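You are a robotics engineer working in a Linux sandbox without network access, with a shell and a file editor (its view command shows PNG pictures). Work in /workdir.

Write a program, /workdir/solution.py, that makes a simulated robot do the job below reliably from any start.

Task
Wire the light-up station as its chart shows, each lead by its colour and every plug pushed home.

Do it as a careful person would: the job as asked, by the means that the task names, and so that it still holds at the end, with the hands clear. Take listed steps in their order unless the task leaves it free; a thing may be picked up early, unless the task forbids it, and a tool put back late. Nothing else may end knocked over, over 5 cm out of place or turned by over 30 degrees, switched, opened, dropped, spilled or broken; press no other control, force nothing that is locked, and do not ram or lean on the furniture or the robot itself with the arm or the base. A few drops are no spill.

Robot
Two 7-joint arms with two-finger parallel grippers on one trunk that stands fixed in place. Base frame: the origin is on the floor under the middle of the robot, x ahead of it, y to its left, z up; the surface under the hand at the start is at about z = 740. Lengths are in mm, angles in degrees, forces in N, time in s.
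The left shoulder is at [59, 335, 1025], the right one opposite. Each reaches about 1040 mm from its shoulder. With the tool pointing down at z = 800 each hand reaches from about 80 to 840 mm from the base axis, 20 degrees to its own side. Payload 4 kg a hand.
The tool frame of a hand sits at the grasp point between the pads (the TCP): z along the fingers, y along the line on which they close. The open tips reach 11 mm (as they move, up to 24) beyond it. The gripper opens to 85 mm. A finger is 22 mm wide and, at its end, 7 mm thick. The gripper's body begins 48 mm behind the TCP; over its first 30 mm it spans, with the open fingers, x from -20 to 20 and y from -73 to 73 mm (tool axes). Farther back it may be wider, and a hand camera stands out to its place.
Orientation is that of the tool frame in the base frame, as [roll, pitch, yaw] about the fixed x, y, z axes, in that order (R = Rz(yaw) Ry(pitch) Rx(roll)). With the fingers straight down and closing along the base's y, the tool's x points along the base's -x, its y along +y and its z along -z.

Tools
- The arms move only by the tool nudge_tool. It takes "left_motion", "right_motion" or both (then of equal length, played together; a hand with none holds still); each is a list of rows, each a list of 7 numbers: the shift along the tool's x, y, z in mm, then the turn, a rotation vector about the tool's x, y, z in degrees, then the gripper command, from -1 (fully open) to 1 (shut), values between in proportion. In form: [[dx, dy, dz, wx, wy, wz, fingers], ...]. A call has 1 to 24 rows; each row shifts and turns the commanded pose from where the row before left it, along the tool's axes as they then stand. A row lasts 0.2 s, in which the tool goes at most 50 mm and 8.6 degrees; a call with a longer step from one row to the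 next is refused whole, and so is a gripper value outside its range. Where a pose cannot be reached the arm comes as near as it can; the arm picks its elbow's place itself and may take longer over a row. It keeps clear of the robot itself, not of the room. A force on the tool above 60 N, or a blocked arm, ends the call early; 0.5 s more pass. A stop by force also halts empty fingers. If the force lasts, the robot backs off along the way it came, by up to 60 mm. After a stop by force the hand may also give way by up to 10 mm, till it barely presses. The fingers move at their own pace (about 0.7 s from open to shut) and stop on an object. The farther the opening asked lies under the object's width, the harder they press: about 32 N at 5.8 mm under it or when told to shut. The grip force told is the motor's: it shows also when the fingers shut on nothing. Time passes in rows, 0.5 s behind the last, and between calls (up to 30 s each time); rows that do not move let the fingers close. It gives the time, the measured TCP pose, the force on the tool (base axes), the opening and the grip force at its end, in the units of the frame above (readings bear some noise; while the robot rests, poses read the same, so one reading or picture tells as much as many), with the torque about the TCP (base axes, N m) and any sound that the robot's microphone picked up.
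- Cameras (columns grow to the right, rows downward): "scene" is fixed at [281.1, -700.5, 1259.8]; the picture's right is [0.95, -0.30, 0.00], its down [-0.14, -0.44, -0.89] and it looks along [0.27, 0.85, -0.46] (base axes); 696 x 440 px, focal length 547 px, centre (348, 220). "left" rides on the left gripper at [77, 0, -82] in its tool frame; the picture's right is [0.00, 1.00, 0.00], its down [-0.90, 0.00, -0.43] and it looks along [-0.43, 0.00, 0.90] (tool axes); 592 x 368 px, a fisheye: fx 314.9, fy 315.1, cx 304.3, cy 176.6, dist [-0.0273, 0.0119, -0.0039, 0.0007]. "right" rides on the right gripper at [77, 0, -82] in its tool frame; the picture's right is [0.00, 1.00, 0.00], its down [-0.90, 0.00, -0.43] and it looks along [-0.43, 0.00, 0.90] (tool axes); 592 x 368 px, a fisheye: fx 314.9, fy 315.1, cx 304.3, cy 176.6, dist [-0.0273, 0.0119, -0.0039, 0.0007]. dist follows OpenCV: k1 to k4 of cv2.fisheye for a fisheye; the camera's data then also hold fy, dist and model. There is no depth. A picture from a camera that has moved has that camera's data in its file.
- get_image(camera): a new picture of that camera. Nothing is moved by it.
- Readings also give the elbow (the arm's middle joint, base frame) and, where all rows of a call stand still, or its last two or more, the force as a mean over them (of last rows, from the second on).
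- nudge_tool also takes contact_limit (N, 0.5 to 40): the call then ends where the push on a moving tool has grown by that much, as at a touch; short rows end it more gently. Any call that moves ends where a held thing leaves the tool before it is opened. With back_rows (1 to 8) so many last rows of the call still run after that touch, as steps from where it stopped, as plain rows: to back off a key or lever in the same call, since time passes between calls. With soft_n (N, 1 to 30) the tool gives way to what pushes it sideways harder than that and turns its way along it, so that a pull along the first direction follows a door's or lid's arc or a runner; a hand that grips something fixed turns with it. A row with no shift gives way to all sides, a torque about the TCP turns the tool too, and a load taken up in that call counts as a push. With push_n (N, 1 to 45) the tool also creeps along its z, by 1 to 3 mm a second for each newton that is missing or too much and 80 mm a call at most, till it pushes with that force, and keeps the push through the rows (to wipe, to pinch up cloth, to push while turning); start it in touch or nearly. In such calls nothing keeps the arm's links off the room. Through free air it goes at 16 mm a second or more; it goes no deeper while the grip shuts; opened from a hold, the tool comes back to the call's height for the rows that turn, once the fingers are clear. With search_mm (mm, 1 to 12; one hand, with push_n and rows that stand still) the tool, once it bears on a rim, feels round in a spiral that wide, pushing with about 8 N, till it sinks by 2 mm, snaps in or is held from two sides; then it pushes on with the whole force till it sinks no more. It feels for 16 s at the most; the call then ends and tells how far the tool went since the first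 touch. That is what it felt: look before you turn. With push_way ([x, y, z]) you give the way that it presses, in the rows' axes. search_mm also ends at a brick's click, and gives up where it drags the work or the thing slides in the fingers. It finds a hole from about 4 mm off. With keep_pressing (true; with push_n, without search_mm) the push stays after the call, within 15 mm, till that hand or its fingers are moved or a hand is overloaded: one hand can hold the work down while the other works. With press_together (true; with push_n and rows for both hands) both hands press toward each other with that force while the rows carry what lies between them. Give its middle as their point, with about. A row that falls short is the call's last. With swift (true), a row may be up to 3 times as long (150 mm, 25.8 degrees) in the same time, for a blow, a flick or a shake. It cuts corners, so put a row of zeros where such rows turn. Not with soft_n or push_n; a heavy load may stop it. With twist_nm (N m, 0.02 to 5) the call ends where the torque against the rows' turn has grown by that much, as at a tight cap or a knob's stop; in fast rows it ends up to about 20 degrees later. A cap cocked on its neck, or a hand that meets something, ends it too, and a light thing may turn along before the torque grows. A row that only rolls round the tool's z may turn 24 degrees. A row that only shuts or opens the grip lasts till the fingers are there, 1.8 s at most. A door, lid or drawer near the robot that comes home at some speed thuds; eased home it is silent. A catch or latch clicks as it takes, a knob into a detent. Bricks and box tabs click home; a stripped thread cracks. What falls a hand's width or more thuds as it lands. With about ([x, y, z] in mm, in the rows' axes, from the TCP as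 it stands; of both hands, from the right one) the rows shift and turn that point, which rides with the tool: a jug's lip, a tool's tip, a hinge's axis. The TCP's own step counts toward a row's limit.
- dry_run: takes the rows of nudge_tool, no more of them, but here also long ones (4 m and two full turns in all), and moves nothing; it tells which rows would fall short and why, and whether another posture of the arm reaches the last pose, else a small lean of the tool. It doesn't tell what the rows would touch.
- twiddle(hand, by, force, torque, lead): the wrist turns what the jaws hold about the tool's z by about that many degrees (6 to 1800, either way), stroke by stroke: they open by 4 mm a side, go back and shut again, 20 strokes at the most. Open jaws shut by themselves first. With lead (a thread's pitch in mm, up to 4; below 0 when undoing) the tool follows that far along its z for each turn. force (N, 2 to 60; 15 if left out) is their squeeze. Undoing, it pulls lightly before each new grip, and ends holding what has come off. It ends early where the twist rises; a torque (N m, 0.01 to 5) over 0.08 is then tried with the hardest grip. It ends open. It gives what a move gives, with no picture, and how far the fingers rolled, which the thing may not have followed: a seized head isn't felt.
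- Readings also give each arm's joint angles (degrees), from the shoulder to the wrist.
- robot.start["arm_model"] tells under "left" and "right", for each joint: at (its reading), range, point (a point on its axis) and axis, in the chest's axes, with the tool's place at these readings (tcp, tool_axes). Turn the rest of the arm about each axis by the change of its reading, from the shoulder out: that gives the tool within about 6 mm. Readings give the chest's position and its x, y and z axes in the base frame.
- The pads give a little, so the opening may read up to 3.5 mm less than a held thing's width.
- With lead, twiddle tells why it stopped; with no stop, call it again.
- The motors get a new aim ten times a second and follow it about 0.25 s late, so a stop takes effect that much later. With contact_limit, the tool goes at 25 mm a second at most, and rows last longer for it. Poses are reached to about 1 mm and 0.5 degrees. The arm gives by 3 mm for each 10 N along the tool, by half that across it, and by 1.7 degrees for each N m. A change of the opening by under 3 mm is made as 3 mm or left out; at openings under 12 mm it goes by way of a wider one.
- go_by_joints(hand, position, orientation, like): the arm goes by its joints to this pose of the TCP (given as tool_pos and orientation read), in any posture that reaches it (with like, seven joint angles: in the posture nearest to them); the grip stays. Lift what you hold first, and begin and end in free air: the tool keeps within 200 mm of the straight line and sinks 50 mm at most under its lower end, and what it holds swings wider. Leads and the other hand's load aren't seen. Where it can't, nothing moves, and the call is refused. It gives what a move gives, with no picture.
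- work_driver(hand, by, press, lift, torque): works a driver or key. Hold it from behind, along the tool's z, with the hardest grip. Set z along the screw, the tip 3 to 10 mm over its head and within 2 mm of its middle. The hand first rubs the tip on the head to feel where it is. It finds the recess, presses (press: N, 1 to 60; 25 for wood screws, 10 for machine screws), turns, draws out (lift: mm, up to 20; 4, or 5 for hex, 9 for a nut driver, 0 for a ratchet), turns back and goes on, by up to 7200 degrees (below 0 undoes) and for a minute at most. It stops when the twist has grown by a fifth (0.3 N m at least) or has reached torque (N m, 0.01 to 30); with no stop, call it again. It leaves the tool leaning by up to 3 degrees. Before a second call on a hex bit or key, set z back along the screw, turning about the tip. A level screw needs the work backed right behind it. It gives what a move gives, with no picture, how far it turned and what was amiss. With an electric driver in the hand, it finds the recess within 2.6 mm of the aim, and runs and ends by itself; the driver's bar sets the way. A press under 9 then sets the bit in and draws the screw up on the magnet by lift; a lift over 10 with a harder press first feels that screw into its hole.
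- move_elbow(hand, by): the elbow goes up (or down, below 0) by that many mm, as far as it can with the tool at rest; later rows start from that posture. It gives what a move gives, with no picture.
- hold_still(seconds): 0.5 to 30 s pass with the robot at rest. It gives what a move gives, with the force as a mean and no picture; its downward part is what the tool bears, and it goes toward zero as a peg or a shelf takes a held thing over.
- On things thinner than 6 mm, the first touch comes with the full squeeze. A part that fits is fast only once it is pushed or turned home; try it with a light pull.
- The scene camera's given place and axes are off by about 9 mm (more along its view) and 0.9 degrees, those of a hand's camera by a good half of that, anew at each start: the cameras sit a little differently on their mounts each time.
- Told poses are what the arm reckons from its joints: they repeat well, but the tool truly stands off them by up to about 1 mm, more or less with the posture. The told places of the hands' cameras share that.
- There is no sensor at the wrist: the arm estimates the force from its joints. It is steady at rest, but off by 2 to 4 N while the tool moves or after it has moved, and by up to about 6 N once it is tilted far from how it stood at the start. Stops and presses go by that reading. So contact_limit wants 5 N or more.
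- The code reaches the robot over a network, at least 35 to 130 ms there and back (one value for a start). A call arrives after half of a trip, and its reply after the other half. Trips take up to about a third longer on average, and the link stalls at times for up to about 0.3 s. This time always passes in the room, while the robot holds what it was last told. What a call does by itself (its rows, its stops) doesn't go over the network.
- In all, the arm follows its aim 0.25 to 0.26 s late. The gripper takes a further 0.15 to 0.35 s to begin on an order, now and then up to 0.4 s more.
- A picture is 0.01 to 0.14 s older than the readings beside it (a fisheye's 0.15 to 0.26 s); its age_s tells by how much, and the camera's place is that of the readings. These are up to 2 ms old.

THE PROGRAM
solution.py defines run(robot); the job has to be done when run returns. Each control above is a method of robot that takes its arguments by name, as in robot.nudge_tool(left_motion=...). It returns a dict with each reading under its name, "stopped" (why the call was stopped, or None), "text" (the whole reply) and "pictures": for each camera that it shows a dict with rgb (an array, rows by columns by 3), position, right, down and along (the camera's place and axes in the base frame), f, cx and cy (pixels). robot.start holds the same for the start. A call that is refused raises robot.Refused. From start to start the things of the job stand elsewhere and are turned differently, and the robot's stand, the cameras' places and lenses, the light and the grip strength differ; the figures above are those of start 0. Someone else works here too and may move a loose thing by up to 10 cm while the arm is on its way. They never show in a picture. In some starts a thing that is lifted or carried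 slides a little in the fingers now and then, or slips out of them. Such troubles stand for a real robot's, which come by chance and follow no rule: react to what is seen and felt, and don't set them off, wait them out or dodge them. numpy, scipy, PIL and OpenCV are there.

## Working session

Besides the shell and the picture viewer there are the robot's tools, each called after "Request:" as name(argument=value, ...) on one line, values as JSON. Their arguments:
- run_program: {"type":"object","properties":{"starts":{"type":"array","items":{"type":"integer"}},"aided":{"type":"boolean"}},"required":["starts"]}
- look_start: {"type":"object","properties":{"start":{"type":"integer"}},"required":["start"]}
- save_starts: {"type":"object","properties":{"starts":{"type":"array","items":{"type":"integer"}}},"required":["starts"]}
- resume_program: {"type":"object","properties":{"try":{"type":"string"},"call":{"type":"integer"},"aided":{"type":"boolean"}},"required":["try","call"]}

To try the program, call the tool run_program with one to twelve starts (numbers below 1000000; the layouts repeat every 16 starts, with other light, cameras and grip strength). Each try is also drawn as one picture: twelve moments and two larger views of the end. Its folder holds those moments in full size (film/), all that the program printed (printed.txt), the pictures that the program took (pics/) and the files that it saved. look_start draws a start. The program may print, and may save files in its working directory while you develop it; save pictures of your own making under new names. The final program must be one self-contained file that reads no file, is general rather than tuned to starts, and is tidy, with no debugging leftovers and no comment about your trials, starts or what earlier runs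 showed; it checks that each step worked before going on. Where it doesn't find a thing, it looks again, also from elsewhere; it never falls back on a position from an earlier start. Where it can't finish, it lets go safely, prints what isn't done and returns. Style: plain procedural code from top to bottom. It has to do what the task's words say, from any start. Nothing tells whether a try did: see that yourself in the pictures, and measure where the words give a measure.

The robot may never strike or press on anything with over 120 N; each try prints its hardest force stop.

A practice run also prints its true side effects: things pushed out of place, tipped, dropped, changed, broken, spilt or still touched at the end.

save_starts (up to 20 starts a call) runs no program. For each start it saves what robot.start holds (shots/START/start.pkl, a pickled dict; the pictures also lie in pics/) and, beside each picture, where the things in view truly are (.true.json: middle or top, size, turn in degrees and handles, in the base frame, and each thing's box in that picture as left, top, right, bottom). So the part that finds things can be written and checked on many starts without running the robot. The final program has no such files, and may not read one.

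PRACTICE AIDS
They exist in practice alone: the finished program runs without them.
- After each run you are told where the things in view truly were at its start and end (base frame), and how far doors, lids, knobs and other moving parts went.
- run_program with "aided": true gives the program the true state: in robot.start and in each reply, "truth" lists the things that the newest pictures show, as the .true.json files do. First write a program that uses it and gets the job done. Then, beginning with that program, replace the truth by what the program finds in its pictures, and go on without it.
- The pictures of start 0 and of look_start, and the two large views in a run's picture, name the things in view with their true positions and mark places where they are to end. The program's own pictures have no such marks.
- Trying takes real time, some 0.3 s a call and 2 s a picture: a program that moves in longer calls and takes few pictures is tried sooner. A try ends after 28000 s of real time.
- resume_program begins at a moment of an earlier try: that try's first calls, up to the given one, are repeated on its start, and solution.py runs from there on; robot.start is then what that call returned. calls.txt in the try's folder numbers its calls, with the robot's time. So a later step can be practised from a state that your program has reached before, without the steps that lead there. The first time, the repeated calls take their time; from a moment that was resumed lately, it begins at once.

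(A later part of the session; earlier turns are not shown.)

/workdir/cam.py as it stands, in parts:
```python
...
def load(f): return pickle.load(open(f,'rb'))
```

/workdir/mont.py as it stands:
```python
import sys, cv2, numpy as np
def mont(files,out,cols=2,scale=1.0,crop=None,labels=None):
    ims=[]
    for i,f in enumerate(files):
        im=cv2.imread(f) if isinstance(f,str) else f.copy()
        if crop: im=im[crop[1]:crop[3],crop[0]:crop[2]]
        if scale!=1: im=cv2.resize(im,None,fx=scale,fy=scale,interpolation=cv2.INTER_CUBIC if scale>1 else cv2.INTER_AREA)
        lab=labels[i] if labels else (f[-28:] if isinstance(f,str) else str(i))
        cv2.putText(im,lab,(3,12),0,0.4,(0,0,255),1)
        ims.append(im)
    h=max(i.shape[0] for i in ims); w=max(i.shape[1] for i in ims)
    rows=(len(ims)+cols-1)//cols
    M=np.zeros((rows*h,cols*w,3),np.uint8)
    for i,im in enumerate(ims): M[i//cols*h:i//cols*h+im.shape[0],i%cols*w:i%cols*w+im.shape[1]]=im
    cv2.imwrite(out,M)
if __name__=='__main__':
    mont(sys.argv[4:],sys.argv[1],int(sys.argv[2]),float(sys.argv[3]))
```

Request:
run_program(starts=[700012,700015,700000,700001,700002,700003,700004,700005])

```text
start 700012: the program ran to its end; ended at 421 s after 298 calls; force stops 0; side effects: none; picture: runs/039_start700012/film.png
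truly, at the start (base frame, mm): red lead middle [635.0, -16.0, 742.0]; red plug middle [637.0, 185.0, 746.0], turned -1.0 degrees; red plug middle [632.0, -217.0, 746.0], turned 179.0 degrees; blue lead middle [537.0, 44.0, 742.0]; blue plug middle [525.0, 245.0, 745.0], turned 3.0 degrees; blue plug middle [547.0, -157.0, 745.0], turned -177.0 degrees; black lead middle [620.0, 52.0, 742.0]; black plug middle [628.0, 253.0, 746.0], turned -3.0 degrees; black plug middle [610.0, -149.0, 746.0], turned 178.0 degrees; yellow lead middle [456.0, 23.0, 742.0]; yellow plug middle [454.0, 226.0, 746.0], turned 0.0 degrees; yellow plug middle [456.0, -180.0, 746.0], turned -180.0 degrees; green lead middle [489.0, -46.0, 742.0]; green plug middle [486.0, 158.0, 745.0], turned 1.0 degrees; green plug middle [491.0, -249.0, 745.0], turned -179.0 degrees; brass guide plate middle [500.0, -445.0, 744.0], turned -86.0 degrees
truly, at the end (base frame, mm): red lead middle [541.0, 120.0, 758.0]; red plug middle [646.0, 175.0, 776.0], turned -90.0 degrees; red plug middle [646.0, 66.0, 776.0], turned -90.0 degrees; blue lead middle [540.0, -98.0, 758.0]; blue plug middle [646.0, -66.0, 776.0], turned -90.0 degrees; blue plug middle [646.0, -130.0, 776.0], turned -90.0 degrees; black lead middle [540.0, 162.0, 759.0]; black plug middle [646.0, 217.0, 776.0], turned -90.0 degrees; black plug middle [646.0, 110.0, 776.0], turned -90.0 degrees; yellow lead middle [543.0, -97.0, 760.0]; yellow plug middle [648.0, -22.0, 776.0], turned -90.0 degrees; yellow plug middle [648.0, -172.0, 776.0], turned -90.0 degrees; green lead middle [567.0, -118.0, 768.0]; green plug middle [648.0, 22.0, 776.0], turned -90.0 degrees; green plug middle [649.0, -256.0, 776.0], turned -90.0 degrees;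 brass guide plate middle [500.0, -445.0, 744.0], turned -86.0 degrees
All five leads are plugged in.

start 700015: the program ran to its end; ended at 535 s after 343 calls; force stops 0; side effects: none; picture: runs/039_start700015/film.png
truly, at the start (base frame, mm): red lead middle [622.0, -64.0, 742.0]; red plug middle [636.0, 137.0, 746.0], turned -4.0 degrees; red plug middle [607.0, -264.0, 746.0], turned 176.0 degrees; blue lead middle [532.0, -56.0, 744.0]; blue plug middle [515.0, 144.0, 745.0], turned 3.0 degrees; blue plug middle [540.0, -256.0, 745.0], turned 178.0 degrees; black lead middle [550.0, -51.0, 742.0]; black plug middle [595.0, 145.0, 746.0], turned -15.0 degrees; black plug middle [495.0, -243.0, 746.0], turned 170.0 degrees; yellow lead middle [465.0, -132.0, 742.0]; yellow plug middle [460.0, 71.0, 746.0], turned 1.0 degrees; yellow plug middle [468.0, -335.0, 746.0], turned -179.0 degrees; green lead middle [429.0, -138.0, 742.0]; green plug middle [430.0, 65.0, 745.0], turned 0.0 degrees; green plug middle [427.0, -342.0, 745.0], turned 180.0 degrees; brass guide plate middle [500.0, -545.0, 744.0], turned -86.0 degrees
truly, at the end (base frame, mm): red lead middle [541.0, 19.0, 757.0]; red plug middle [646.0, 75.0, 776.0], turned -90.0 degrees; red plug middle [646.0, -34.0, 776.0], turned -91.0 degrees; blue lead middle [540.0, -195.0, 758.0]; blue plug middle [646.0, -166.0, 776.0], turned -90.0 degrees; blue plug middle [646.0, -230.0, 776.0], turned -90.0 degrees; black lead middle [540.0, 64.0, 759.0]; black plug middle [646.0, 117.0, 776.0], turned -90.0 degrees; black plug middle [646.0, 10.0, 776.0], turned -90.0 degrees; yellow lead middle [543.0, -198.0, 760.0]; yellow plug middle [648.0, -122.0, 776.0], turned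 -90.0 degrees; yellow plug middle [648.0, -272.0, 776.0], turned -90.0 degrees; green lead middle [567.0, -217.0, 768.0]; green plug middle [648.0, -78.0, 776.0], turned -90.0 degrees; green plug middle [649.0, -356.0, 776.0], turned -90.0 degrees; brass guide plate middle [500.0, -545.0, 744.0], turned -86.0 degrees
All five leads are plugged in.

start 700000: the program ran to its end; ended at 420 s after 271 calls; force stops 0; side effects: none; picture: runs/039_start700000/film.png
truly, at the start (base frame, mm): red lead middle [613.0, -25.0, 742.0]; red plug middle [619.0, 176.0, 746.0], turned -2.0 degrees; red plug middle [607.0, -227.0, 746.0], turned 178.0 degrees; blue lead middle [532.0, -34.0, 744.0]; blue plug middle [537.0, 166.0, 746.0], turned -4.0 degrees; blue plug middle [527.0, -234.0, 745.0], turned 176.0 degrees; black lead middle [541.0, 62.0, 742.0]; black plug middle [598.0, 253.0, 746.0], turned -13.0 degrees; black plug middle [505.0, -134.0, 746.0], turned 179.0 degrees; yellow lead middle [466.0, 35.0, 742.0]; yellow plug middle [462.0, 238.0, 746.0], turned 1.0 degrees; yellow plug middle [469.0, -168.0, 746.0], turned -179.0 degrees; green lead middle [419.0, 46.0, 742.0]; green plug middle [401.0, 249.0, 745.0], turned 5.0 degrees; green plug middle [435.0, -157.0, 745.0], turned -175.0 degrees; brass guide plate middle [500.0, -445.0, 744.0], turned -86.0 degrees
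truly, at the end (base frame, mm): red lead middle [541.0, 120.0, 758.0]; red plug middle [646.0, 175.0, 776.0], turned -90.0 degrees; red plug middle [646.0, 66.0, 776.0], turned -90.0 degrees; blue lead middle [540.0, -96.0, 758.0]; blue plug middle [646.0, -66.0, 776.0], turned -90.0 degrees; blue plug middle [646.0, -130.0, 776.0], turned -90.0 degrees; black lead middle [540.0, 164.0, 759.0]; black plug middle [646.0, 217.0, 776.0], turned -90.0 degrees; black plug middle [646.0, 110.0, 776.0], turned -90.0 degrees; yellow lead middle [543.0, -98.0, 760.0]; yellow plug middle [648.0, -22.0, 776.0], turned -90.0 degrees; yellow plug middle [648.0, -172.0, 776.0], turned -90.0 degrees; green lead middle [567.0, -117.0, 768.0]; green plug middle [648.0, 22.0, 776.0], turned -90.0 degrees; green plug middle [649.0, -256.0, 776.0], turned -90.0 degrees; brass guide plate middle [500.0, -445.0, 744.0], turned -86.0 degrees
All five leads are plugged in.

start 700001: the program ran to its end; ended at 380 s after 266 calls; force stops 0; side effects: none; picture: runs/039_start700001/film.png
truly, at the start (base frame, mm): red lead middle [630.0, -17.0, 742.0]; red plug middle [637.0, 185.0, 746.0], turned -2.0 degrees; red plug middle [621.0, -218.0, 746.0], turned 178.0 degrees; blue lead middle [548.0, 16.0, 742.0]; blue plug middle [547.0, 217.0, 745.0], turned 0.0 degrees; blue plug middle [547.0, -185.0, 745.0], turned -180.0 degrees; black lead middle [515.0, -3.0, 742.0]; black plug middle [515.0, 199.0, 746.0], turned 0.0 degrees; black plug middle [514.0, -204.0, 746.0], turned 180.0 degrees; yellow lead middle [473.0, 48.0, 742.0]; yellow plug middle [475.0, 251.0, 746.0], turned -1.0 degrees; yellow plug middle [469.0, -155.0, 746.0], turned 179.0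 degrees; green lead middle [412.0, -38.0, 742.0]; green plug middle [422.0, 165.0, 745.0], turned -3.0 degrees; green plug middle [400.0, -241.0, 745.0], turned 177.0 degrees; brass guide plate middle [500.0, -445.0, 744.0], turned -86.0 degrees
truly, at the end (base frame, mm): red lead middle [541.0, 119.0, 756.0]; red plug middle [646.0, 175.0, 776.0], turned -90.0 degrees; red plug middle [646.0, 66.0, 776.0], turned -90.0 degrees; blue lead middle [540.0, -95.0, 758.0]; blue plug middle [646.0, -66.0, 776.0], turned -90.0 degrees; blue plug middle [646.0, -130.0, 776.0], turned -90.0 degrees; black lead middle [540.0, 163.0, 759.0]; black plug middle [646.0, 217.0, 776.0], turned -90.0 degrees; black plug middle [646.0, 110.0, 775.0], turned -90.0 degrees; yellow lead middle [543.0, -99.0, 760.0]; yellow plug middle [648.0, -22.0, 776.0], turned -90.0 degrees; yellow plug middle [648.0, -172.0, 776.0], turned -90.0 degrees; green lead middle [567.0, -117.0, 767.0]; green plug middle [648.0, 22.0, 776.0], turned -90.0 degrees; green plug middle [647.0, -256.0, 776.0], turned -90.0 degrees; brass guide plate middle [500.0, -445.0, 744.0], turned -86.0 degrees
All five leads are plugged in.

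start 700002: the program ran to its end; ended at 390 s after 266 calls; force stops 0; side effects: none; picture: runs/039_start700002/film.png
truly, at the start (base frame, mm): red lead middle [619.0, 96.0, 742.0]; red plug middle [606.0, 297.0, 746.0], turned 3.0 degrees; red plug middle [630.0, -105.0, 746.0], turned -177.0 degrees; blue lead middle [562.0, 81.0, 742.0]; blue plug middle [566.0, 282.0, 745.0], turned -1.0 degrees; blue plug middle [557.0, -120.0, 745.0], turned 179.0 degrees; black lead middle [505.0, 134.0, 742.0]; black plug middle [499.0, 335.0, 746.0], turned 2.0 degrees; black plug middle [510.0, -67.0, 746.0], turned -178.0 degrees; yellow lead middle [459.0, 105.0, 742.0]; yellow plug middle [458.0, 308.0, 746.0], turned 0.0 degrees; yellow plug middle [459.0, -98.0, 746.0], turned -180.0 degrees; green lead middle [415.0, 125.0, 742.0]; green plug middle [417.0, 328.0, 745.0], turned -1.0 degrees; green plug middle [411.0, -79.0, 745.0], turned 179.0 degrees; brass guide plate middle [500.0, -345.0, 744.0], turned -86.0 degrees
truly, at the end (base frame, mm): red lead middle [540.0, 220.0, 758.0]; red plug middle [646.0, 275.0, 776.0], turned -90.0 degrees; red plug middle [646.0, 166.0, 776.0], turned -90.0 degrees; blue lead middle [540.0, 4.0, 757.0]; blue plug middle [646.0, 34.0, 776.0], turned -90.0 degrees; blue plug middle [646.0, -30.0, 776.0], turned -90.0 degrees; black lead middle [540.0, 263.0, 758.0]; black plug middle [646.0, 317.0, 775.0], turned -90.0 degrees; black plug middle [646.0, 210.0, 776.0], turned -90.0 degrees; yellow lead middle [543.0, 2.0, 759.0]; yellow plug middle [648.0, 78.0, 776.0], turned -90.0 degrees; yellow plug middle [648.0, -72.0, 776.0], turned -90.0 degrees; green lead middle [567.0, -18.0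, 767.0]; green plug middle [648.0, 122.0, 776.0], turned -90.0 degrees; green plug middle [648.0, -156.0, 776.0], turned -90.0 degrees; brass guide plate middle [500.0, -345.0, 744.0], turned -86.0 degrees
All five leads are plugged in.

start 700003: the program ran to its end; ended at 391 s after 271 calls; force stops 0; side effects: none; picture: runs/039_start700003/film.png
truly, at the start (base frame, mm): red lead middle [628.0, 32.0, 742.0]; red plug middle [629.0, 233.0, 746.0], turned -1.0 degrees; red plug middle [625.0, -169.0, 746.0], turned 179.0 degrees; blue lead middle [576.0, -1.0, 742.0]; blue plug middle [562.0, 199.0, 745.0], turned 4.0 degrees; blue plug middle [589.0, -202.0, 745.0], turned -176.0 degrees; black lead middle [515.0, -6.0, 742.0]; black plug middle [517.0, 195.0, 746.0], turned -1.0 degrees; black plug middle [512.0, -208.0, 746.0], turned 179.0 degrees; yellow lead middle [474.0, -10.0, 742.0]; yellow plug middle [474.0, 193.0, 746.0], turned 0.0 degrees; yellow plug middle [473.0, -213.0, 746.0], turned 180.0 degrees; green lead middle [435.0, -27.0, 742.0]; green plug middle [425.0, 177.0, 745.0], turned 3.0 degrees; green plug middle [444.0, -230.0, 745.0], turned -177.0 degrees; brass guide plate middle [500.0, -445.0, 744.0], turned -86.0 degrees
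truly, at the end (base frame, mm): red lead middle [541.0, 120.0, 757.0]; red plug middle [646.0, 175.0, 776.0], turned -90.0 degrees; red plug middle [646.0, 66.0, 775.0], turned -90.0 degrees; blue lead middle [539.0, -97.0, 759.0]; blue plug middle [646.0, -66.0, 776.0], turned -90.0 degrees; blue plug middle [646.0, -130.0, 777.0], turned -89.0 degrees; black lead middle [540.0, 164.0, 759.0]; black plug middle [646.0, 217.0, 776.0], turned -90.0 degrees; black plug middle [646.0, 110.0, 776.0], turned -90.0 degrees; yellow lead middle [543.0, -98.0, 760.0]; yellow plug middle [648.0, -22.0, 776.0], turned -90.0 degrees; yellow plug middle [648.0, -172.0, 776.0], turned -90.0 degrees; green lead middle [567.0, -117.0, 768.0]; green plug middle [648.0, 22.0, 776.0], turned -90.0 degrees; green plug middle [649.0, -256.0, 776.0], turned -90.0 degrees; brass guide plate middle [500.0, -445.0, 744.0], turned -86.0 degrees
All five leads are plugged in.

start 700004: the program ran to its end; ended at 414 s after 291 calls; force stops 0; side effects: none; picture: runs/039_start700004/film.png
truly, at the start (base frame, mm): red lead middle [580.0, 60.0, 742.0]; red plug middle [551.0, 258.0, 746.0], turned 8.0 degrees; red plug middle [605.0, -140.0, 746.0], turned -174.0 degrees; blue lead middle [566.0, -8.0, 743.0]; blue plug middle [580.0, 191.0, 746.0], turned -12.0 degrees; blue plug middle [575.0, -208.0, 745.0], turned -179.0 degrees; black lead middle [498.0, -55.0, 742.0]; black plug middle [487.0, 146.0, 746.0], turned 3.0 degrees; black plug middle [508.0, -256.0, 746.0], turned -177.0 degrees; yellow lead middle [464.0, 53.0, 742.0]; yellow plug middle [460.0, 256.0, 746.0], turned 1.0 degrees; yellow plug middle [467.0, -150.0, 746.0], turned -179.0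 degrees; green lead middle [405.0, 27.0, 742.0]; green plug middle [401.0, 231.0, 745.0], turned 1.0 degrees; green plug middle [408.0, -176.0, 745.0], turned -179.0 degrees; brass guide plate middle [500.0, -445.0, 744.0], turned -86.0 degrees
truly, at the end (base frame, mm): red lead middle [541.0, 120.0, 758.0]; red plug middle [646.0, 175.0, 776.0], turned -90.0 degrees; red plug middle [646.0, 66.0, 776.0], turned -90.0 degrees; blue lead middle [540.0, -94.0, 759.0]; blue plug middle [646.0, -66.0, 776.0], turned -91.0 degrees; blue plug middle [646.0, -130.0, 776.0], turned -89.0 degrees; black lead middle [540.0, 164.0, 759.0]; black plug middle [646.0, 217.0, 776.0], turned -90.0 degrees; black plug middle [646.0, 110.0, 776.0], turned -90.0 degrees; yellow lead middle [543.0, -98.0, 761.0]; yellow plug middle [648.0, -22.0, 776.0], turned -90.0 degrees; yellow plug middle [648.0, -172.0, 776.0], turned -90.0 degrees; green lead middle [567.0, -117.0, 768.0]; green plug middle [648.0, 22.0, 776.0], turned -90.0 degrees; green plug middle [648.0, -256.0, 776.0], turned -90.0 degrees; brass guide plate middle [500.0, -445.0, 744.0], turned -86.0 degrees
All five leads are plugged in.

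start 700005: the program ran to its end; ended at 387 s after 271 calls; force stops 0; side effects: none; picture: runs/039_start700005/film.png
truly, at the start (base frame, mm): red lead middle [603.0, -42.0, 742.0]; red plug middle [593.0, 159.0, 746.0], turned 3.0 degrees; red plug middle [611.0, -243.0, 746.0], turned -177.0 degrees; blue lead middle [534.0, 14.0, 742.0]; blue plug middle [538.0, 215.0, 745.0], turned -1.0 degrees; blue plug middle [528.0, -187.0, 745.0], turned 179.0 degrees; black lead middle [486.0, -41.0, 742.0]; black plug middle [482.0, 160.0, 746.0], turned 1.0 degrees; black plug middle [488.0, -243.0, 746.0], turned -179.0 degrees; yellow lead middle [461.0, 52.0, 742.0]; yellow plug middle [464.0, 255.0, 746.0], turned -1.0 degrees; yellow plug middle [455.0, -151.0, 746.0], turned 179.0 degrees; green lead middle [405.0, 29.0, 742.0]; green plug middle [408.0, 233.0, 745.0], turned -1.0 degrees; green plug middle [401.0, -174.0, 745.0], turned 179.0 degrees; brass guide plate middle [500.0, -445.0, 744.0], turned -86.0 degrees
truly, at the end (base frame, mm): red lead middle [541.0, 119.0, 757.0]; red plug middle [646.0, 175.0, 776.0], turned -90.0 degrees; red plug middle [646.0, 66.0, 776.0], turned -90.0 degrees; blue lead middle [540.0, -96.0, 757.0]; blue plug middle [646.0, -66.0, 776.0], turned -90.0 degrees; blue plug middle [646.0, -130.0, 775.0], turned -89.0 degrees; black lead middle [540.0, 164.0, 759.0]; black plug middle [646.0, 217.0, 776.0], turned -90.0 degrees; black plug middle [646.0, 110.0, 776.0], turned -90.0 degrees; yellow lead middle [543.0, -98.0, 760.0]; yellow plug middle [648.0, -22.0, 776.0], turned -90.0 degrees; yellow plug middle [648.0, -172.0, 776.0], turned -90.0 degrees; green lead middle [567.0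, -117.0, 767.0]; green plug middle [648.0, 22.0, 776.0], turned -90.0 degrees; green plug middle [648.0, -256.0, 776.0], turned -90.0 degrees; brass guide plate middle [500.0, -445.0, 744.0], turned -86.0 degrees
All five leads are plugged in.
```

Request:
run_program(starts=[700006,700007,700008,700009,700010,700011,700013,700014])

```text
start 700006: the program ran to its end; ended at 430 s after 284 calls; force stops 0; side effects: none; picture: runs/040_start700006/film.png
truly, at the start (base frame, mm): red lead middle [620.0, -43.0, 742.0]; red plug middle [631.0, 158.0, 746.0], turned -4.0 degrees; red plug middle [607.0, -244.0, 746.0], turned 176.0 degrees; blue lead middle [536.0, 52.0, 742.0]; blue plug middle [505.0, 250.0, 745.0], turned 15.0 degrees; blue plug middle [562.0, -148.0, 745.0], turned -171.0 degrees; black lead middle [511.0, -29.0, 742.0]; black plug middle [508.0, 172.0, 746.0], turned 2.0 degrees; black plug middle [511.0, -230.0, 746.0], turned -180.0 degrees; yellow lead middle [468.0, -40.0, 742.0]; yellow plug middle [459.0, 162.0, 746.0], turned 2.0 degrees; yellow plug middle [475.0, -243.0, 746.0], turned -178.0 degrees; green lead middle [428.0, 15.0, 742.0]; green plug middle [411.0, 218.0, 745.0], turned 4.0 degrees; green plug middle [443.0, -188.0, 745.0], turned -176.0 degrees
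truly, at the end (base frame, mm): red lead middle [541.0, 117.0, 757.0]; red plug middle [646.0, 175.0, 776.0], turned -90.0 degrees; red plug middle [646.0, 66.0, 776.0], turned -90.0 degrees; blue lead middle [540.0, -97.0, 758.0]; blue plug middle [646.0, -66.0, 776.0], turned -90.0 degrees; blue plug middle [646.0, -130.0, 776.0], turned -90.0 degrees; black lead middle [540.0, 164.0, 758.0]; black plug middle [646.0, 217.0, 776.0], turned -90.0 degrees; black plug middle [646.0, 110.0, 775.0], turned -90.0 degrees; yellow lead middle [543.0, -98.0, 760.0]; yellow plug middle [648.0, -22.0, 776.0], turned -90.0 degrees; yellow plug middle [648.0, -172.0, 776.0], turned -90.0 degrees; green lead middle [567.0, -117.0, 767.0]; green plug middle [648.0, 22.0, 775.0], turned -90.0 degrees; green plug middle [648.0, -256.0, 776.0], turned -90.0 degrees; brass guide plate middle [500.0, -445.0, 744.0], turned -86.0 degrees
All five leads are plugged in.

start 700007: the program ran to its end; ended at 375 s after 255 calls; force stops 0; side effects: none; picture: runs/040_start700007/film.png
truly, at the start (base frame, mm): red lead middle [611.0, 32.0, 742.0]; red plug middle [595.0, 233.0, 746.0], turned 4.0 degrees; red plug middle [626.0, -169.0, 746.0], turned -176.0 degrees; blue lead middle [559.0, 40.0, 742.0]; blue plug middle [559.0, 241.0, 745.0], turned 0.0 degrees; blue plug middle [557.0, -161.0, 745.0], turned 180.0 degrees; black lead middle [509.0, 34.0, 742.0]; black plug middle [501.0, 235.0, 746.0], turned 2.0 degrees; black plug middle [515.0, -167.0, 746.0], turned -178.0 degrees; yellow lead middle [474.0, -4.0, 744.0]; yellow plug middle [463.0, 198.0, 746.0], turned -1.0 degrees; yellow plug middle [471.0, -206.0, 746.0], turned 176.0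 degrees; green lead middle [467.0, -38.0, 742.0]; green plug middle [429.0, 161.0, 745.0], turned 2.0 degrees; green plug middle [516.0, -235.0, 745.0], turned -167.0 degrees; brass guide plate middle [500.0, -445.0, 744.0], turned -86.0 degrees
truly, at the end (base frame, mm): red lead middle [541.0, 119.0, 757.0]; red plug middle [646.0, 175.0, 776.0], turned -90.0 degrees; red plug middle [646.0, 66.0, 776.0], turned -90.0 degrees; blue lead middle [540.0, -97.0, 758.0]; blue plug middle [646.0, -66.0, 776.0], turned -90.0 degrees; blue plug middle [646.0, -130.0, 776.0], turned -90.0 degrees; black lead middle [540.0, 162.0, 759.0]; black plug middle [646.0, 217.0, 776.0], turned -90.0 degrees; black plug middle [646.0, 110.0, 776.0], turned -90.0 degrees; yellow lead middle [543.0, -97.0, 760.0]; yellow plug middle [648.0, -22.0, 776.0], turned -90.0 degrees; yellow plug middle [648.0, -172.0, 776.0], turned -90.0 degrees; green lead middle [567.0, -117.0, 767.0]; green plug middle [648.0, 22.0, 776.0], turned -90.0 degrees; green plug middle [648.0, -256.0, 776.0], turned -90.0 degrees; brass guide plate middle [500.0, -445.0, 744.0], turned -86.0 degrees
All five leads are plugged in.

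start 700008: the program ran to its end; ended at 452 s after 306 calls; force stops 0; side effects: none; picture: runs/040_start700008/film.png
truly, at the start (base frame, mm): red lead middle [607.0, 56.0, 743.0]; red plug middle [636.0, 256.0, 746.0], turned -8.0 degrees; red plug middle [570.0, -142.0, 748.0], turned 169.0 degrees; blue lead middle [576.0, -39.0, 742.0]; blue plug middle [567.0, 161.0, 745.0], turned 2.0 degrees; blue plug middle [584.0, -240.0, 745.0], turned -178.0 degrees; black lead middle [491.0, 41.0, 742.0]; black plug middle [475.0, 242.0, 746.0], turned 4.0 degrees; black plug middle [504.0, -160.0, 746.0], turned -176.0 degrees; yellow lead middle [470.0, -28.0, 742.0]; yellow plug middle [461.0, 175.0, 746.0], turned 2.0 degrees; yellow plug middle [476.0, -231.0, 746.0], turned -178.0 degrees; green lead middle [423.0, -36.0, 742.0]; green plug middle [413.0, 167.0, 745.0], turned 2.0 degrees; green plug middle [431.0, -239.0, 745.0], turned -178.0 degrees
truly, at the end (base frame, mm): red lead middle [540.0, 119.0, 759.0]; red plug middle [646.0, 175.0, 776.0], turned -90.0 degrees; red plug middle [646.0, 66.0, 776.0], turned -90.0 degrees; blue lead middle [540.0, -95.0, 758.0]; blue plug middle [646.0, -66.0, 775.0], turned -91.0 degrees; blue plug middle [646.0, -130.0, 776.0], turned -90.0 degrees; black lead middle [540.0, 165.0, 759.0]; black plug middle [646.0, 217.0, 776.0], turned -90.0 degrees; black plug middle [646.0, 110.0, 776.0], turned -90.0 degrees; yellow lead middle [543.0, -98.0, 760.0]; yellow plug middle [648.0, -22.0, 775.0], turned -90.0 degrees; yellow plug middle [648.0, -172.0, 776.0], turned -90.0 degrees; green lead middle [567.0, -117.0, 767.0]; green plug middle [648.0, 22.0, 776.0], turned -90.0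 degrees; green plug middle [649.0, -256.0, 776.0], turned -90.0 degrees; brass guide plate middle [500.0, -445.0, 744.0], turned -86.0 degrees
All five leads are plugged in.

start 700009: the program ran to its end; ended at 368 s after 253 calls; force stops 0; side effects: none; picture: runs/040_start700009/film.png
truly, at the start (base frame, mm): red lead middle [606.0, -73.0, 742.0]; red plug middle [613.0, 128.0, 746.0], turned -2.0 degrees; red plug middle [597.0, -274.0, 746.0], turned 178.0 degrees; blue lead middle [552.0, -81.0, 742.0]; blue plug middle [553.0, 120.0, 745.0], turned -1.0 degrees; blue plug middle [549.0, -282.0, 745.0], turned 179.0 degrees; black lead middle [511.0, -47.0, 742.0]; black plug middle [511.0, 154.0, 746.0], turned 0.0 degrees; black plug middle [511.0, -249.0, 746.0], turned -180.0 degrees; yellow lead middle [478.0, -52.0, 742.0]; yellow plug middle [478.0, 151.0, 746.0], turned 0.0 degrees; yellow plug middle [476.0, -255.0, 746.0], turned 180.0 degrees; green lead middle [430.0, -1.0, 742.0]; green plug middle [446.0, 202.0, 745.0], turned -5.0 degrees; green plug middle [413.0, -204.0, 745.0], turned 175.0 degrees
truly, at the end (base frame, mm): red lead middle [541.0, 70.0, 758.0]; red plug middle [646.0, 125.0, 776.0], turned -90.0 degrees; red plug middle [646.0, 16.0, 776.0], turned -90.0 degrees; blue lead middle [540.0, -147.0, 758.0]; blue plug middle [646.0, -116.0, 776.0], turned -90.0 degrees; blue plug middle [646.0, -180.0, 776.0], turned -90.0 degrees; black lead middle [540.0, 114.0, 759.0]; black plug middle [646.0, 167.0, 776.0], turned -90.0 degrees; black plug middle [646.0, 60.0, 776.0], turned -90.0 degrees; yellow lead middle [543.0, -148.0, 760.0]; yellow plug middle [648.0, -72.0, 775.0],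 turned -90.0 degrees; yellow plug middle [648.0, -222.0, 776.0], turned -90.0 degrees; green lead middle [567.0, -168.0, 768.0]; green plug middle [648.0, -28.0, 776.0], turned -90.0 degrees; green plug middle [649.0, -306.0, 776.0], turned -90.0 degrees; brass guide plate middle [500.0, -495.0, 744.0], turned -86.0 degrees
All five leads are plugged in.

start 700010: the program ran to its end; ended at 735 s after 486 calls; force stops 0; side effects: none; picture: runs/040_start700010/film.png
truly, at the start (base frame, mm): red lead middle [669.0, -22.0, 742.0]; red plug middle [681.0, 179.0, 746.0], turned -4.0 degrees; red plug middle [655.0, -223.0, 746.0], turned 176.0 degrees; blue lead middle [599.0, -95.0, 742.0]; blue plug middle [607.0, 106.0, 745.0], turned -2.0 degrees; blue plug middle [590.0, -295.0, 745.0], turned 178.0 degrees; black lead middle [563.0, -31.0, 742.0]; black plug middle [561.0, 170.0, 746.0], turned 0.0 degrees; black plug middle [562.0, -233.0, 746.0], turned -180.0 degrees; yellow lead middle [518.0, -62.0, 742.0]; yellow plug middle [517.0, 141.0, 746.0], turned 0.0 degrees; yellow plug middle [517.0, -265.0, 746.0], turned -180.0 degrees; green lead middle [478.0, -10.0, 742.0]; green plug middle [484.0, 193.0, 745.0], turned -2.0 degrees; green plug middle [470.0, -214.0, 745.0], turned 178.0 degrees
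truly, at the end (base frame, mm): red lead middle [599.0, 49.0, 755.0]; red plug middle [696.0, 125.0, 775.0], turned -90.0 degrees; red plug middle [696.0, 16.0, 776.0], turned -90.0 degrees; blue lead middle [579.0, -86.0, 750.0]; blue plug middle [696.0, -116.0, 776.0], turned -91.0 degrees; blue plug middle [594.0, -173.0, 750.0], turned -72.0 degrees; black lead middle [590.0, 116.0, 758.0]; black plug middle [696.0, 167.0, 775.0], turned -90.0 degrees; black plug middle [696.0, 60.0, 776.0], turned -90.0 degrees; yellow lead middle [593.0, -148.0, 758.0]; yellow plug middle [698.0, -72.0, 776.0], turned -90.0 degrees; yellow plug middle [698.0, -222.0, 776.0], turned -90.0 degrees; green lead middle [616.0, -168.0, 766.0]; green plug middle [698.0, -28.0, 776.0], turned -90.0 degrees; green plug middle [699.0, -306.0, 776.0], turned -91.0 degrees; brass guide plate middle [550.0, -495.0, 744.0], turned -86.0 degrees
Not plugged in: blue to generator VIDEO

start 700011: the program ran to its end; ended at 419 s after 272 calls; force stops 0; side effects: none; picture: runs/040_start700011/film.png
truly, at the start (base frame, mm): red lead middle [595.0, 56.0, 742.0]; red plug middle [595.0, 257.0, 746.0], turned 0.0 degrees; red plug middle [594.0, -145.0, 746.0], turned 180.0 degrees; blue lead middle [559.0, -37.0, 742.0]; blue plug middle [555.0, 164.0, 745.0], turned 1.0 degrees; blue plug middle [561.0, -238.0, 745.0], turned -179.0 degrees; black lead middle [509.0, 18.0, 742.0]; black plug middle [504.0, 219.0, 746.0], turned 1.0 degrees; black plug middle [512.0, -184.0, 746.0], turned -179.0 degrees; yellow lead middle [460.0, -22.0, 742.0]; yellow plug middle [455.0, 180.0, 746.0], turned 1.0 degrees; yellow plug middle [463.0, -225.0, 746.0],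 turned -179.0 degrees; green lead middle [422.0, -18.0, 742.0]; green plug middle [410.0, 185.0, 745.0], turned 3.0 degrees; green plug middle [433.0, -221.0, 745.0], turned -177.0 degrees; brass guide plate middle [500.0, -445.0, 744.0], turned -86.0 degrees
truly, at the end (base frame, mm): red lead middle [541.0, 120.0, 758.0]; red plug middle [646.0, 175.0, 776.0], turned -90.0 degrees; red plug middle [646.0, 66.0, 776.0], turned -90.0 degrees; blue lead middle [540.0, -97.0, 759.0]; blue plug middle [646.0, -66.0, 776.0], turned -91.0 degrees; blue plug middle [646.0, -130.0, 776.0], turned -90.0 degrees; black lead middle [540.0, 164.0, 759.0]; black plug middle [646.0, 217.0, 776.0], turned -90.0 degrees; black plug middle [646.0, 110.0, 776.0], turned -90.0 degrees; yellow lead middle [543.0, -98.0, 760.0]; yellow plug middle [648.0, -22.0, 776.0], turned -90.0 degrees; yellow plug middle [648.0, -172.0, 776.0], turned -90.0 degrees; green lead middle [567.0, -118.0, 768.0]; green plug middle [648.0, 22.0, 776.0], turned -90.0 degrees; green plug middle [649.0, -256.0, 776.0], turned -90.0 degrees; brass guide plate middle [500.0, -445.0, 744.0], turned -86.0 degrees
All five leads are plugged in.

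start 700013: the program ran to its end; ended at 397 s after 271 calls; force stops 0; side effects: none; picture: runs/040_start700013/film.png
truly, at the start (base frame, mm): red lead middle [620.0, 8.0, 742.0]; red plug middle [617.0, 209.0, 746.0], turned 1.0 degrees; red plug middle [622.0, -193.0, 746.0], turned -179.0 degrees; blue lead middle [549.0, -36.0, 742.0]; blue plug middle [549.0, 165.0, 745.0], turned 0.0 degrees; blue plug middle [547.0, -237.0, 745.0], turned 180.0 degrees; black lead middle [505.0, 54.0, 742.0]; black plug middle [501.0, 255.0, 746.0], turned 1.0 degrees; black plug middle [507.0, -148.0, 746.0], turned -179.0 degrees; yellow lead middle [469.0, -12.0, 742.0]; yellow plug middle [466.0, 191.0, 746.0], turned 1.0 degrees; yellow plug middle [471.0, -215.0, 746.0], turned -179.0 degrees; green lead middle [420.0, 2.0, 742.0]; green plug middle [406.0, 205.0, 745.0], turned 4.0 degrees; green plug middle [432.0, -201.0, 745.0], turned -176.0 degrees; brass guide plate middle [500.0, -445.0, 744.0], turned -86.0 degrees
truly, at the end (base frame, mm): red lead middle [541.0, 120.0, 758.0]; red plug middle [646.0, 175.0, 776.0], turned -90.0 degrees; red plug middle [646.0, 66.0, 776.0], turned -90.0 degrees; blue lead middle [540.0, -97.0, 759.0]; blue plug middle [646.0, -66.0, 776.0], turned -90.0 degrees; blue plug middle [646.0, -130.0, 776.0], turned -89.0 degrees; black lead middle [540.0, 163.0, 759.0]; black plug middle [646.0, 217.0, 776.0], turned -90.0 degrees; black plug middle [646.0, 110.0, 776.0], turned -90.0 degrees; yellow lead middle [543.0, -98.0, 760.0]; yellow plug middle [648.0, -22.0, 776.0], turned -90.0 degrees; yellow plug middle [648.0, -172.0, 776.0], turned -90.0 degrees; green lead middle [567.0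, -118.0, 768.0]; green plug middle [648.0, 22.0, 776.0], turned -90.0 degrees; green plug middle [648.0, -256.0, 776.0], turned -90.0 degrees; brass guide plate middle [500.0, -445.0, 744.0], turned -86.0 degrees
All five leads are plugged in.

start 700014: the program ran to its end; ended at 463 s after 305 calls; force stops 0; side effects: none; picture: runs/040_start700014/film.png
truly, at the start (base frame, mm): red lead middle [626.0, 6.0, 742.0]; red plug middle [612.0, 206.0, 746.0], turned 6.0 degrees; red plug middle [636.0, -195.0, 746.0], turned -177.0 degrees; blue lead middle [604.0, -92.0, 742.0]; blue plug middle [609.0, 109.0, 745.0], turned -2.0 degrees; blue plug middle [596.0, -293.0, 745.0], turned 178.0 degrees; black lead middle [556.0, 9.0, 742.0]; black plug middle [545.0, 210.0, 746.0], turned 3.0 degrees; black plug middle [564.0, -192.0, 746.0], turned -177.0 degrees; yellow lead middle [473.0, -33.0, 742.0]; yellow plug middle [478.0, 170.0, 746.0], turned -2.0 degrees; yellow plug middle [466.0, -236.0, 746.0], turned 178.0 degrees; green lead middle [428.0, -1.0, 742.0]; green plug middle [446.0, 202.0, 745.0], turned -5.0 degrees; green plug middle [408.0, -203.0, 745.0], turned 175.0 degrees; brass guide plate middle [500.0, -495.0, 744.0], turned -86.0 degrees
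truly, at the end (base frame, mm): red lead middle [541.0, 70.0, 758.0]; red plug middle [646.0, 125.0, 776.0], turned -90.0 degrees; red plug middle [646.0, 16.0, 776.0], turned -90.0 degrees; blue lead middle [540.0, -147.0, 759.0]; blue plug middle [646.0, -116.0, 776.0], turned -90.0 degrees; blue plug middle [646.0, -180.0, 776.0], turned -89.0 degrees; black lead middle [539.0, 112.0, 778.0]; black plug middle [646.0, 167.0, 776.0], turned -90.0 degrees; black plug middle [646.0, 60.0, 775.0], turned -90.0 degrees; yellow lead middle [543.0, -149.0, 760.0]; yellow plug middle [648.0, -72.0, 776.0], turned -90.0 degrees; yellow plug middle [648.0, -222.0, 776.0], turned -90.0 degrees; green lead middle [567.0, -167.0, 768.0]; green plug middle [648.0, -28.0, 776.0], turned -90.0 degrees; green plug middle [649.0, -306.0, 776.0], turned -90.0 degrees; brass guide plate middle [500.0, -495.0, 744.0], turned -86.0 degrees
All five leads are plugged in.
```

```bash
cd /workdir && cat > t15.py <<'E'
"""last right-hand picture of clean runs, on the plane of the plugs"""
import sys,json,glob,numpy as np,cv2
from mont import mont
P=np.stack(np.meshgrid(np.arange(-60,15,.25),np.arange(-290,-40,.25),[36],indexing='ij'),-1).squeeze().astype(float)
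V=[]
for r in sys.argv[1:]:
    f=sorted(glob.glob(f'runs/{r}/pics/*_right.json'))[-1]; c=json.load(open(f)); im=cv2.imread(f[:-4]+'png')
    x,y,z=np.moveaxis((P+[660,0,740]-c['position'])@np.column_stack([c['right'],c['down'],c['along']]),-1,0)
    q=np.hypot(x,y)+1e-9; a=np.arctan2(q,z); s=a*np.polyval([*c['dist'][::-1],1],a*a)/q
    V.append(cv2.remap(im,(c['cx']+c['f']*s*x).astype('f4'),(c['cy']+c['fy']*s*y).astype('f4'),cv2.INTER_CUBIC)[::-1,::-1].copy())
mont(V,'v/a.png',1,1.0,labels=sys.argv[1:])
E
python3 t15.py 039_start700001 039_start700003 039_start700005; tail -22 runs/039_start700001/calls.txt | tr '\n' ';'
```

```text
245 347.6 s nudge_tool;246 350.5 s nudge_tool;247 352.6 s nudge_tool;248 353.4 s nudge_tool;249 355.0 s nudge_tool;250 356.1 s nudge_tool;251 358.2 s nudge_tool;252 360.6 s nudge_tool;253 361.9 s nudge_tool;254 362.6 s nudge_tool;255 365.8 s nudge_tool;256 367.7 s nudge_tool;257 368.5 s nudge_tool;258 369.9 s nudge_tool;259 370.8 s nudge_tool;260 373.4 s nudge_tool;261 375.5 s nudge_tool;262 376.6 s hold_still;263 376.6 s get_image;264 377.7 s hold_still;265 377.8 s get_image;266 379.9 s nudge_tool;
```

View /workdir/v/a.png

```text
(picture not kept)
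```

```bash
cd /workdir; md5sum solution.py sol_039.py; cat runs/040_start700010/printed.txt; ls runs/040_start700010/pics | grep png | tr '\n' ' '; echo; grep -n get_image runs/040_start700010/calls.txt | awk '{print $1,$2}' | cut -d: -f2 | tr '\n' ';'
```

```text
3ab3b09e8e867b075fec9170e6a5c563  solution.py
3ab3b09e8e867b075fec9170e6a5c563  sol_039.py
Not plugged in: blue to generator VIDEO
000_left.png 000_right.png 000_scene.png 005_left.png 008_left.png 012_left.png 015_left.png 019_left.png 022_left.png 026_left.png 029_left.png 035_right.png 039_right.png 042_right.png 046_right.png 049_right.png 053_right.png 056_right.png 060_right.png 068_left.png 070_right.png 084_left.png 086_right.png 091_left.png 098_right.png 176_left.png 178_right.png 182_right.png 200_left.png 202_right.png 206_right.png 221_left.png 223_right.png 228_right.png 245_left.png 247_right.png 251_right.png 268_left.png 270_right.png 274_right.png 291_left.png 293_right.png 297_right.png 313_left.png 315_right.png 319_left.png 325_right.png 341_left.png 343_right.png 348_left.png 354_right.png 373_left.png 375_right.png 379_left.png 385_right.png 414_left.png 416_right.png 420_left.png 426_right.png 455_left.png 457_right.png 461_left.png 467_right.png 496_left.png 498_right.png 502_left.png 508_right.png 535_left.png 537_right.png 
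4 6.1;7 9.6;10 12.4;13 14.7;16 17.1;19 19.8;22 22.9;25 26.1;30 33.6;33 37.4;36 40.9;39 43.4;42 46.0;45 49.5;48 53.4;51 56.6;57 66.2;59 67.4;70 87.6;72 88.9;76 94.8;82 103.6;149 185.8;151 186.9;155 192.4;170 222.0;172 223.1;176 228.9;189 253.0;191 254.2;195 260.2;210 288.7;212 289.8;216 296.9;231 326.9;233 328.0;237 333.4;252 361.9;254 363.1;258 370.3;272 401.1;274 402.3;278 407.4;284 417.3;299 443.4;301 444.5;305 450.5;311 460.4;328 493.8;330 494.9;334 501.6;340 512.5;367 556.2;369 557.4;373 563.4;379 571.8;406 615.4;408 616.5;412 621.8;418 631.4;445 674.4;447 675.6;451 681.4;457 690.6;483 731.6;485 732.8;
```

View /workdir/runs/040_start700010/film.png

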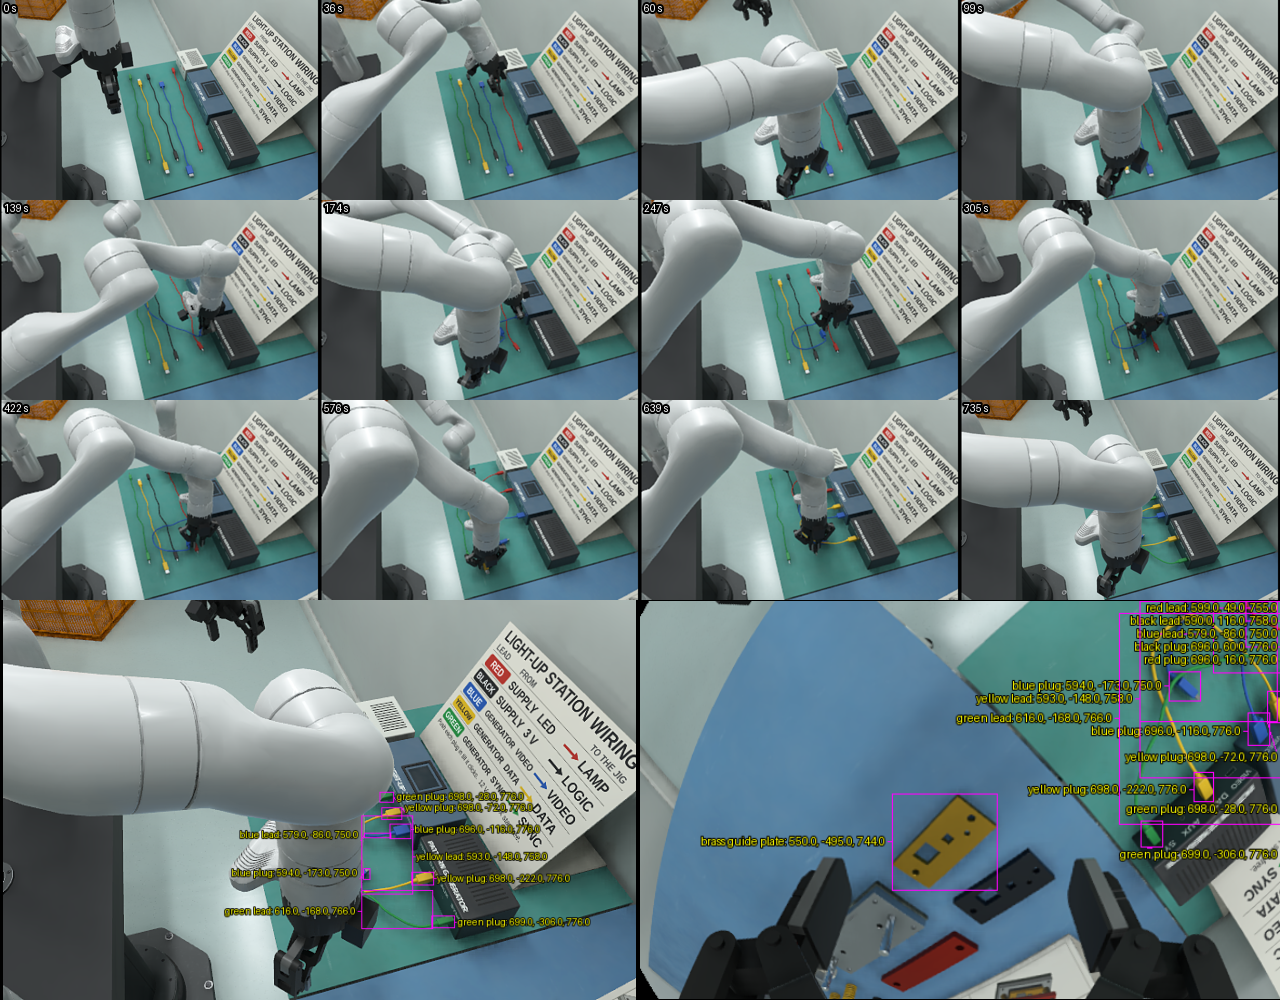

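```bash
cd /workdir && cat > t16.py <<'E'
import sys,cv2
from mont import mont
d='runs/'+sys.argv[1]+'/pics/'
mont([cv2.imread(d+n+'.png')[:,100:500] for n in sys.argv[2:]],'v/a.png',4,1.0,labels=sys.argv[2:])
E
python3 t16.py 040_start700010 091_left 098_right 182_right 206_right 228_right 251_right 274_right 297_right; sed -n '82,170p' runs/040_start700010/calls.txt | awk '{printf "%s:%s ",$1,$2}'
```

```text
82:103.6 83:104.6 84:107.8 85:109.2 86:110.1 87:112.7 88:113.9 89:115.1 90:115.9 91:118.2 92:119.0 93:119.8 94:122.1 95:124.5 96:125.5 97:126.3 98:127.2 99:128.2 100:129.1 101:129.9 102:131.4 103:132.2 104:133.2 105:134.0 106:134.9 107:135.7 108:136.5 109:137.3 110:138.0 111:138.8 112:141.4 113:142.4 114:143.2 115:144.0 116:144.8 117:145.8 118:146.6 119:147.4 120:148.9 121:149.7 122:150.5 123:151.3 124:152.4 125:153.2 126:153.9 127:154.8 128:155.8 129:157.0 130:157.7 131:158.7 132:160.4 133:161.6 134:162.8 135:164.9 136:167.5 137:168.8 138:169.6 139:172.2 140:174.2 141:175.0 142:176.0 143:176.8 144:178.4 145:179.5 146:182.6 147:184.6 148:185.7 149:185.8 150:186.9 151:186.9 152:188.9 153:191.3 154:192.4 155:192.4 156:193.9 157:197.2 158:198.6 159:199.8 160:201.0 161:201.8 162:206.3 163:207.7 164:213.1 165:214.3 166:215.4 167:218.1 168:220.8 169:221.9 170:222.0 
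```

View /workdir/v/a.png

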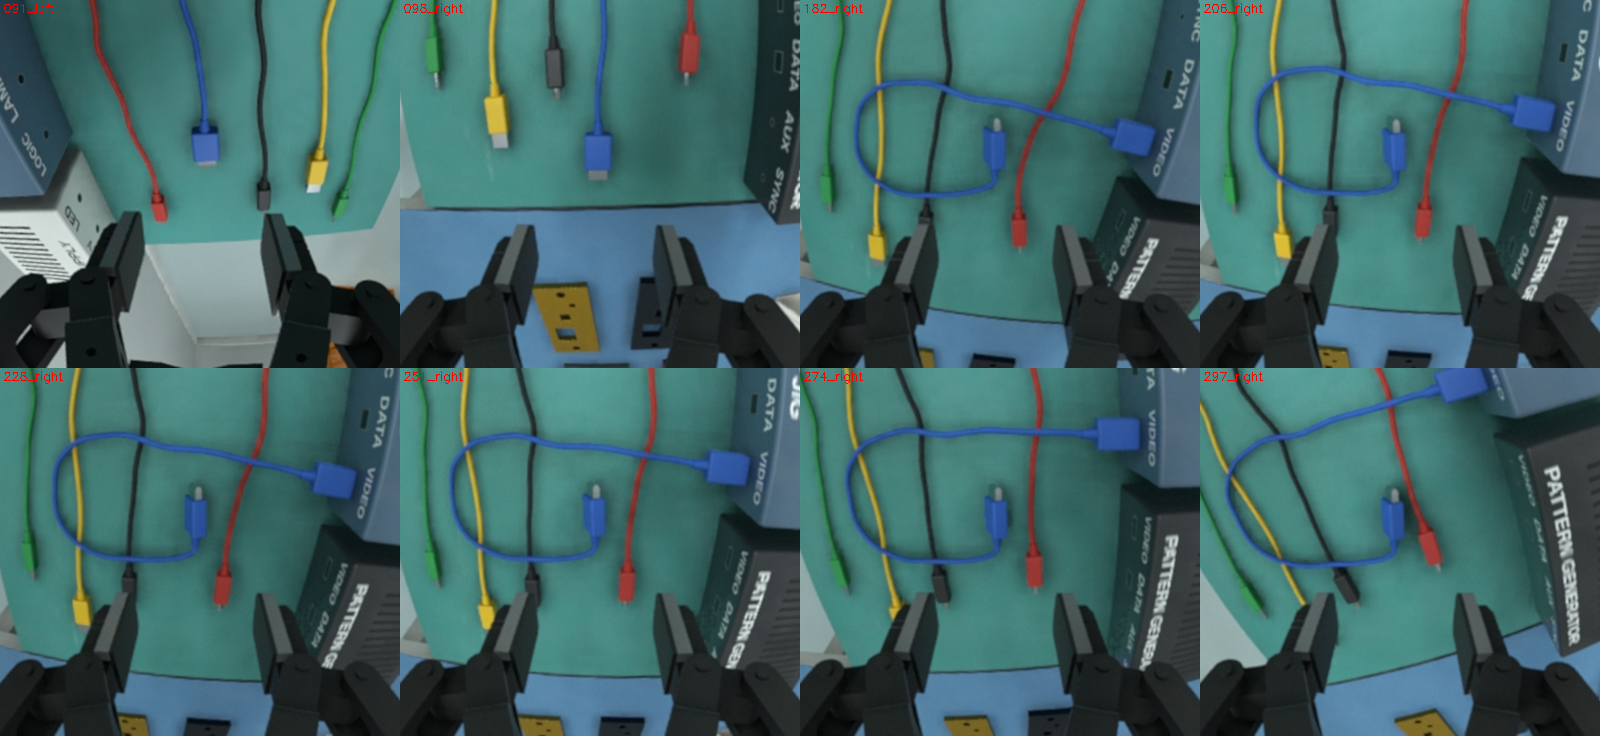

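```bash
cd /workdir && cat > peek.py <<'E'
def run(robot):
    s = robot.start
    print({k: s[k] for k in s if k.startswith('right_') and 'elbow' not in k}, s.get('stopped'))
    print([l for l in s['text'].splitlines() if 'heard' in l])
    robot.hold_still(seconds=0.5)
    r = robot.get_image(camera='right')
    print([t for t in r.get('truth', []) if 'blue' in str(t)])
    robot.get_image(camera='left')
E
cp peek.py solution.py
```

```text
(no output)
```

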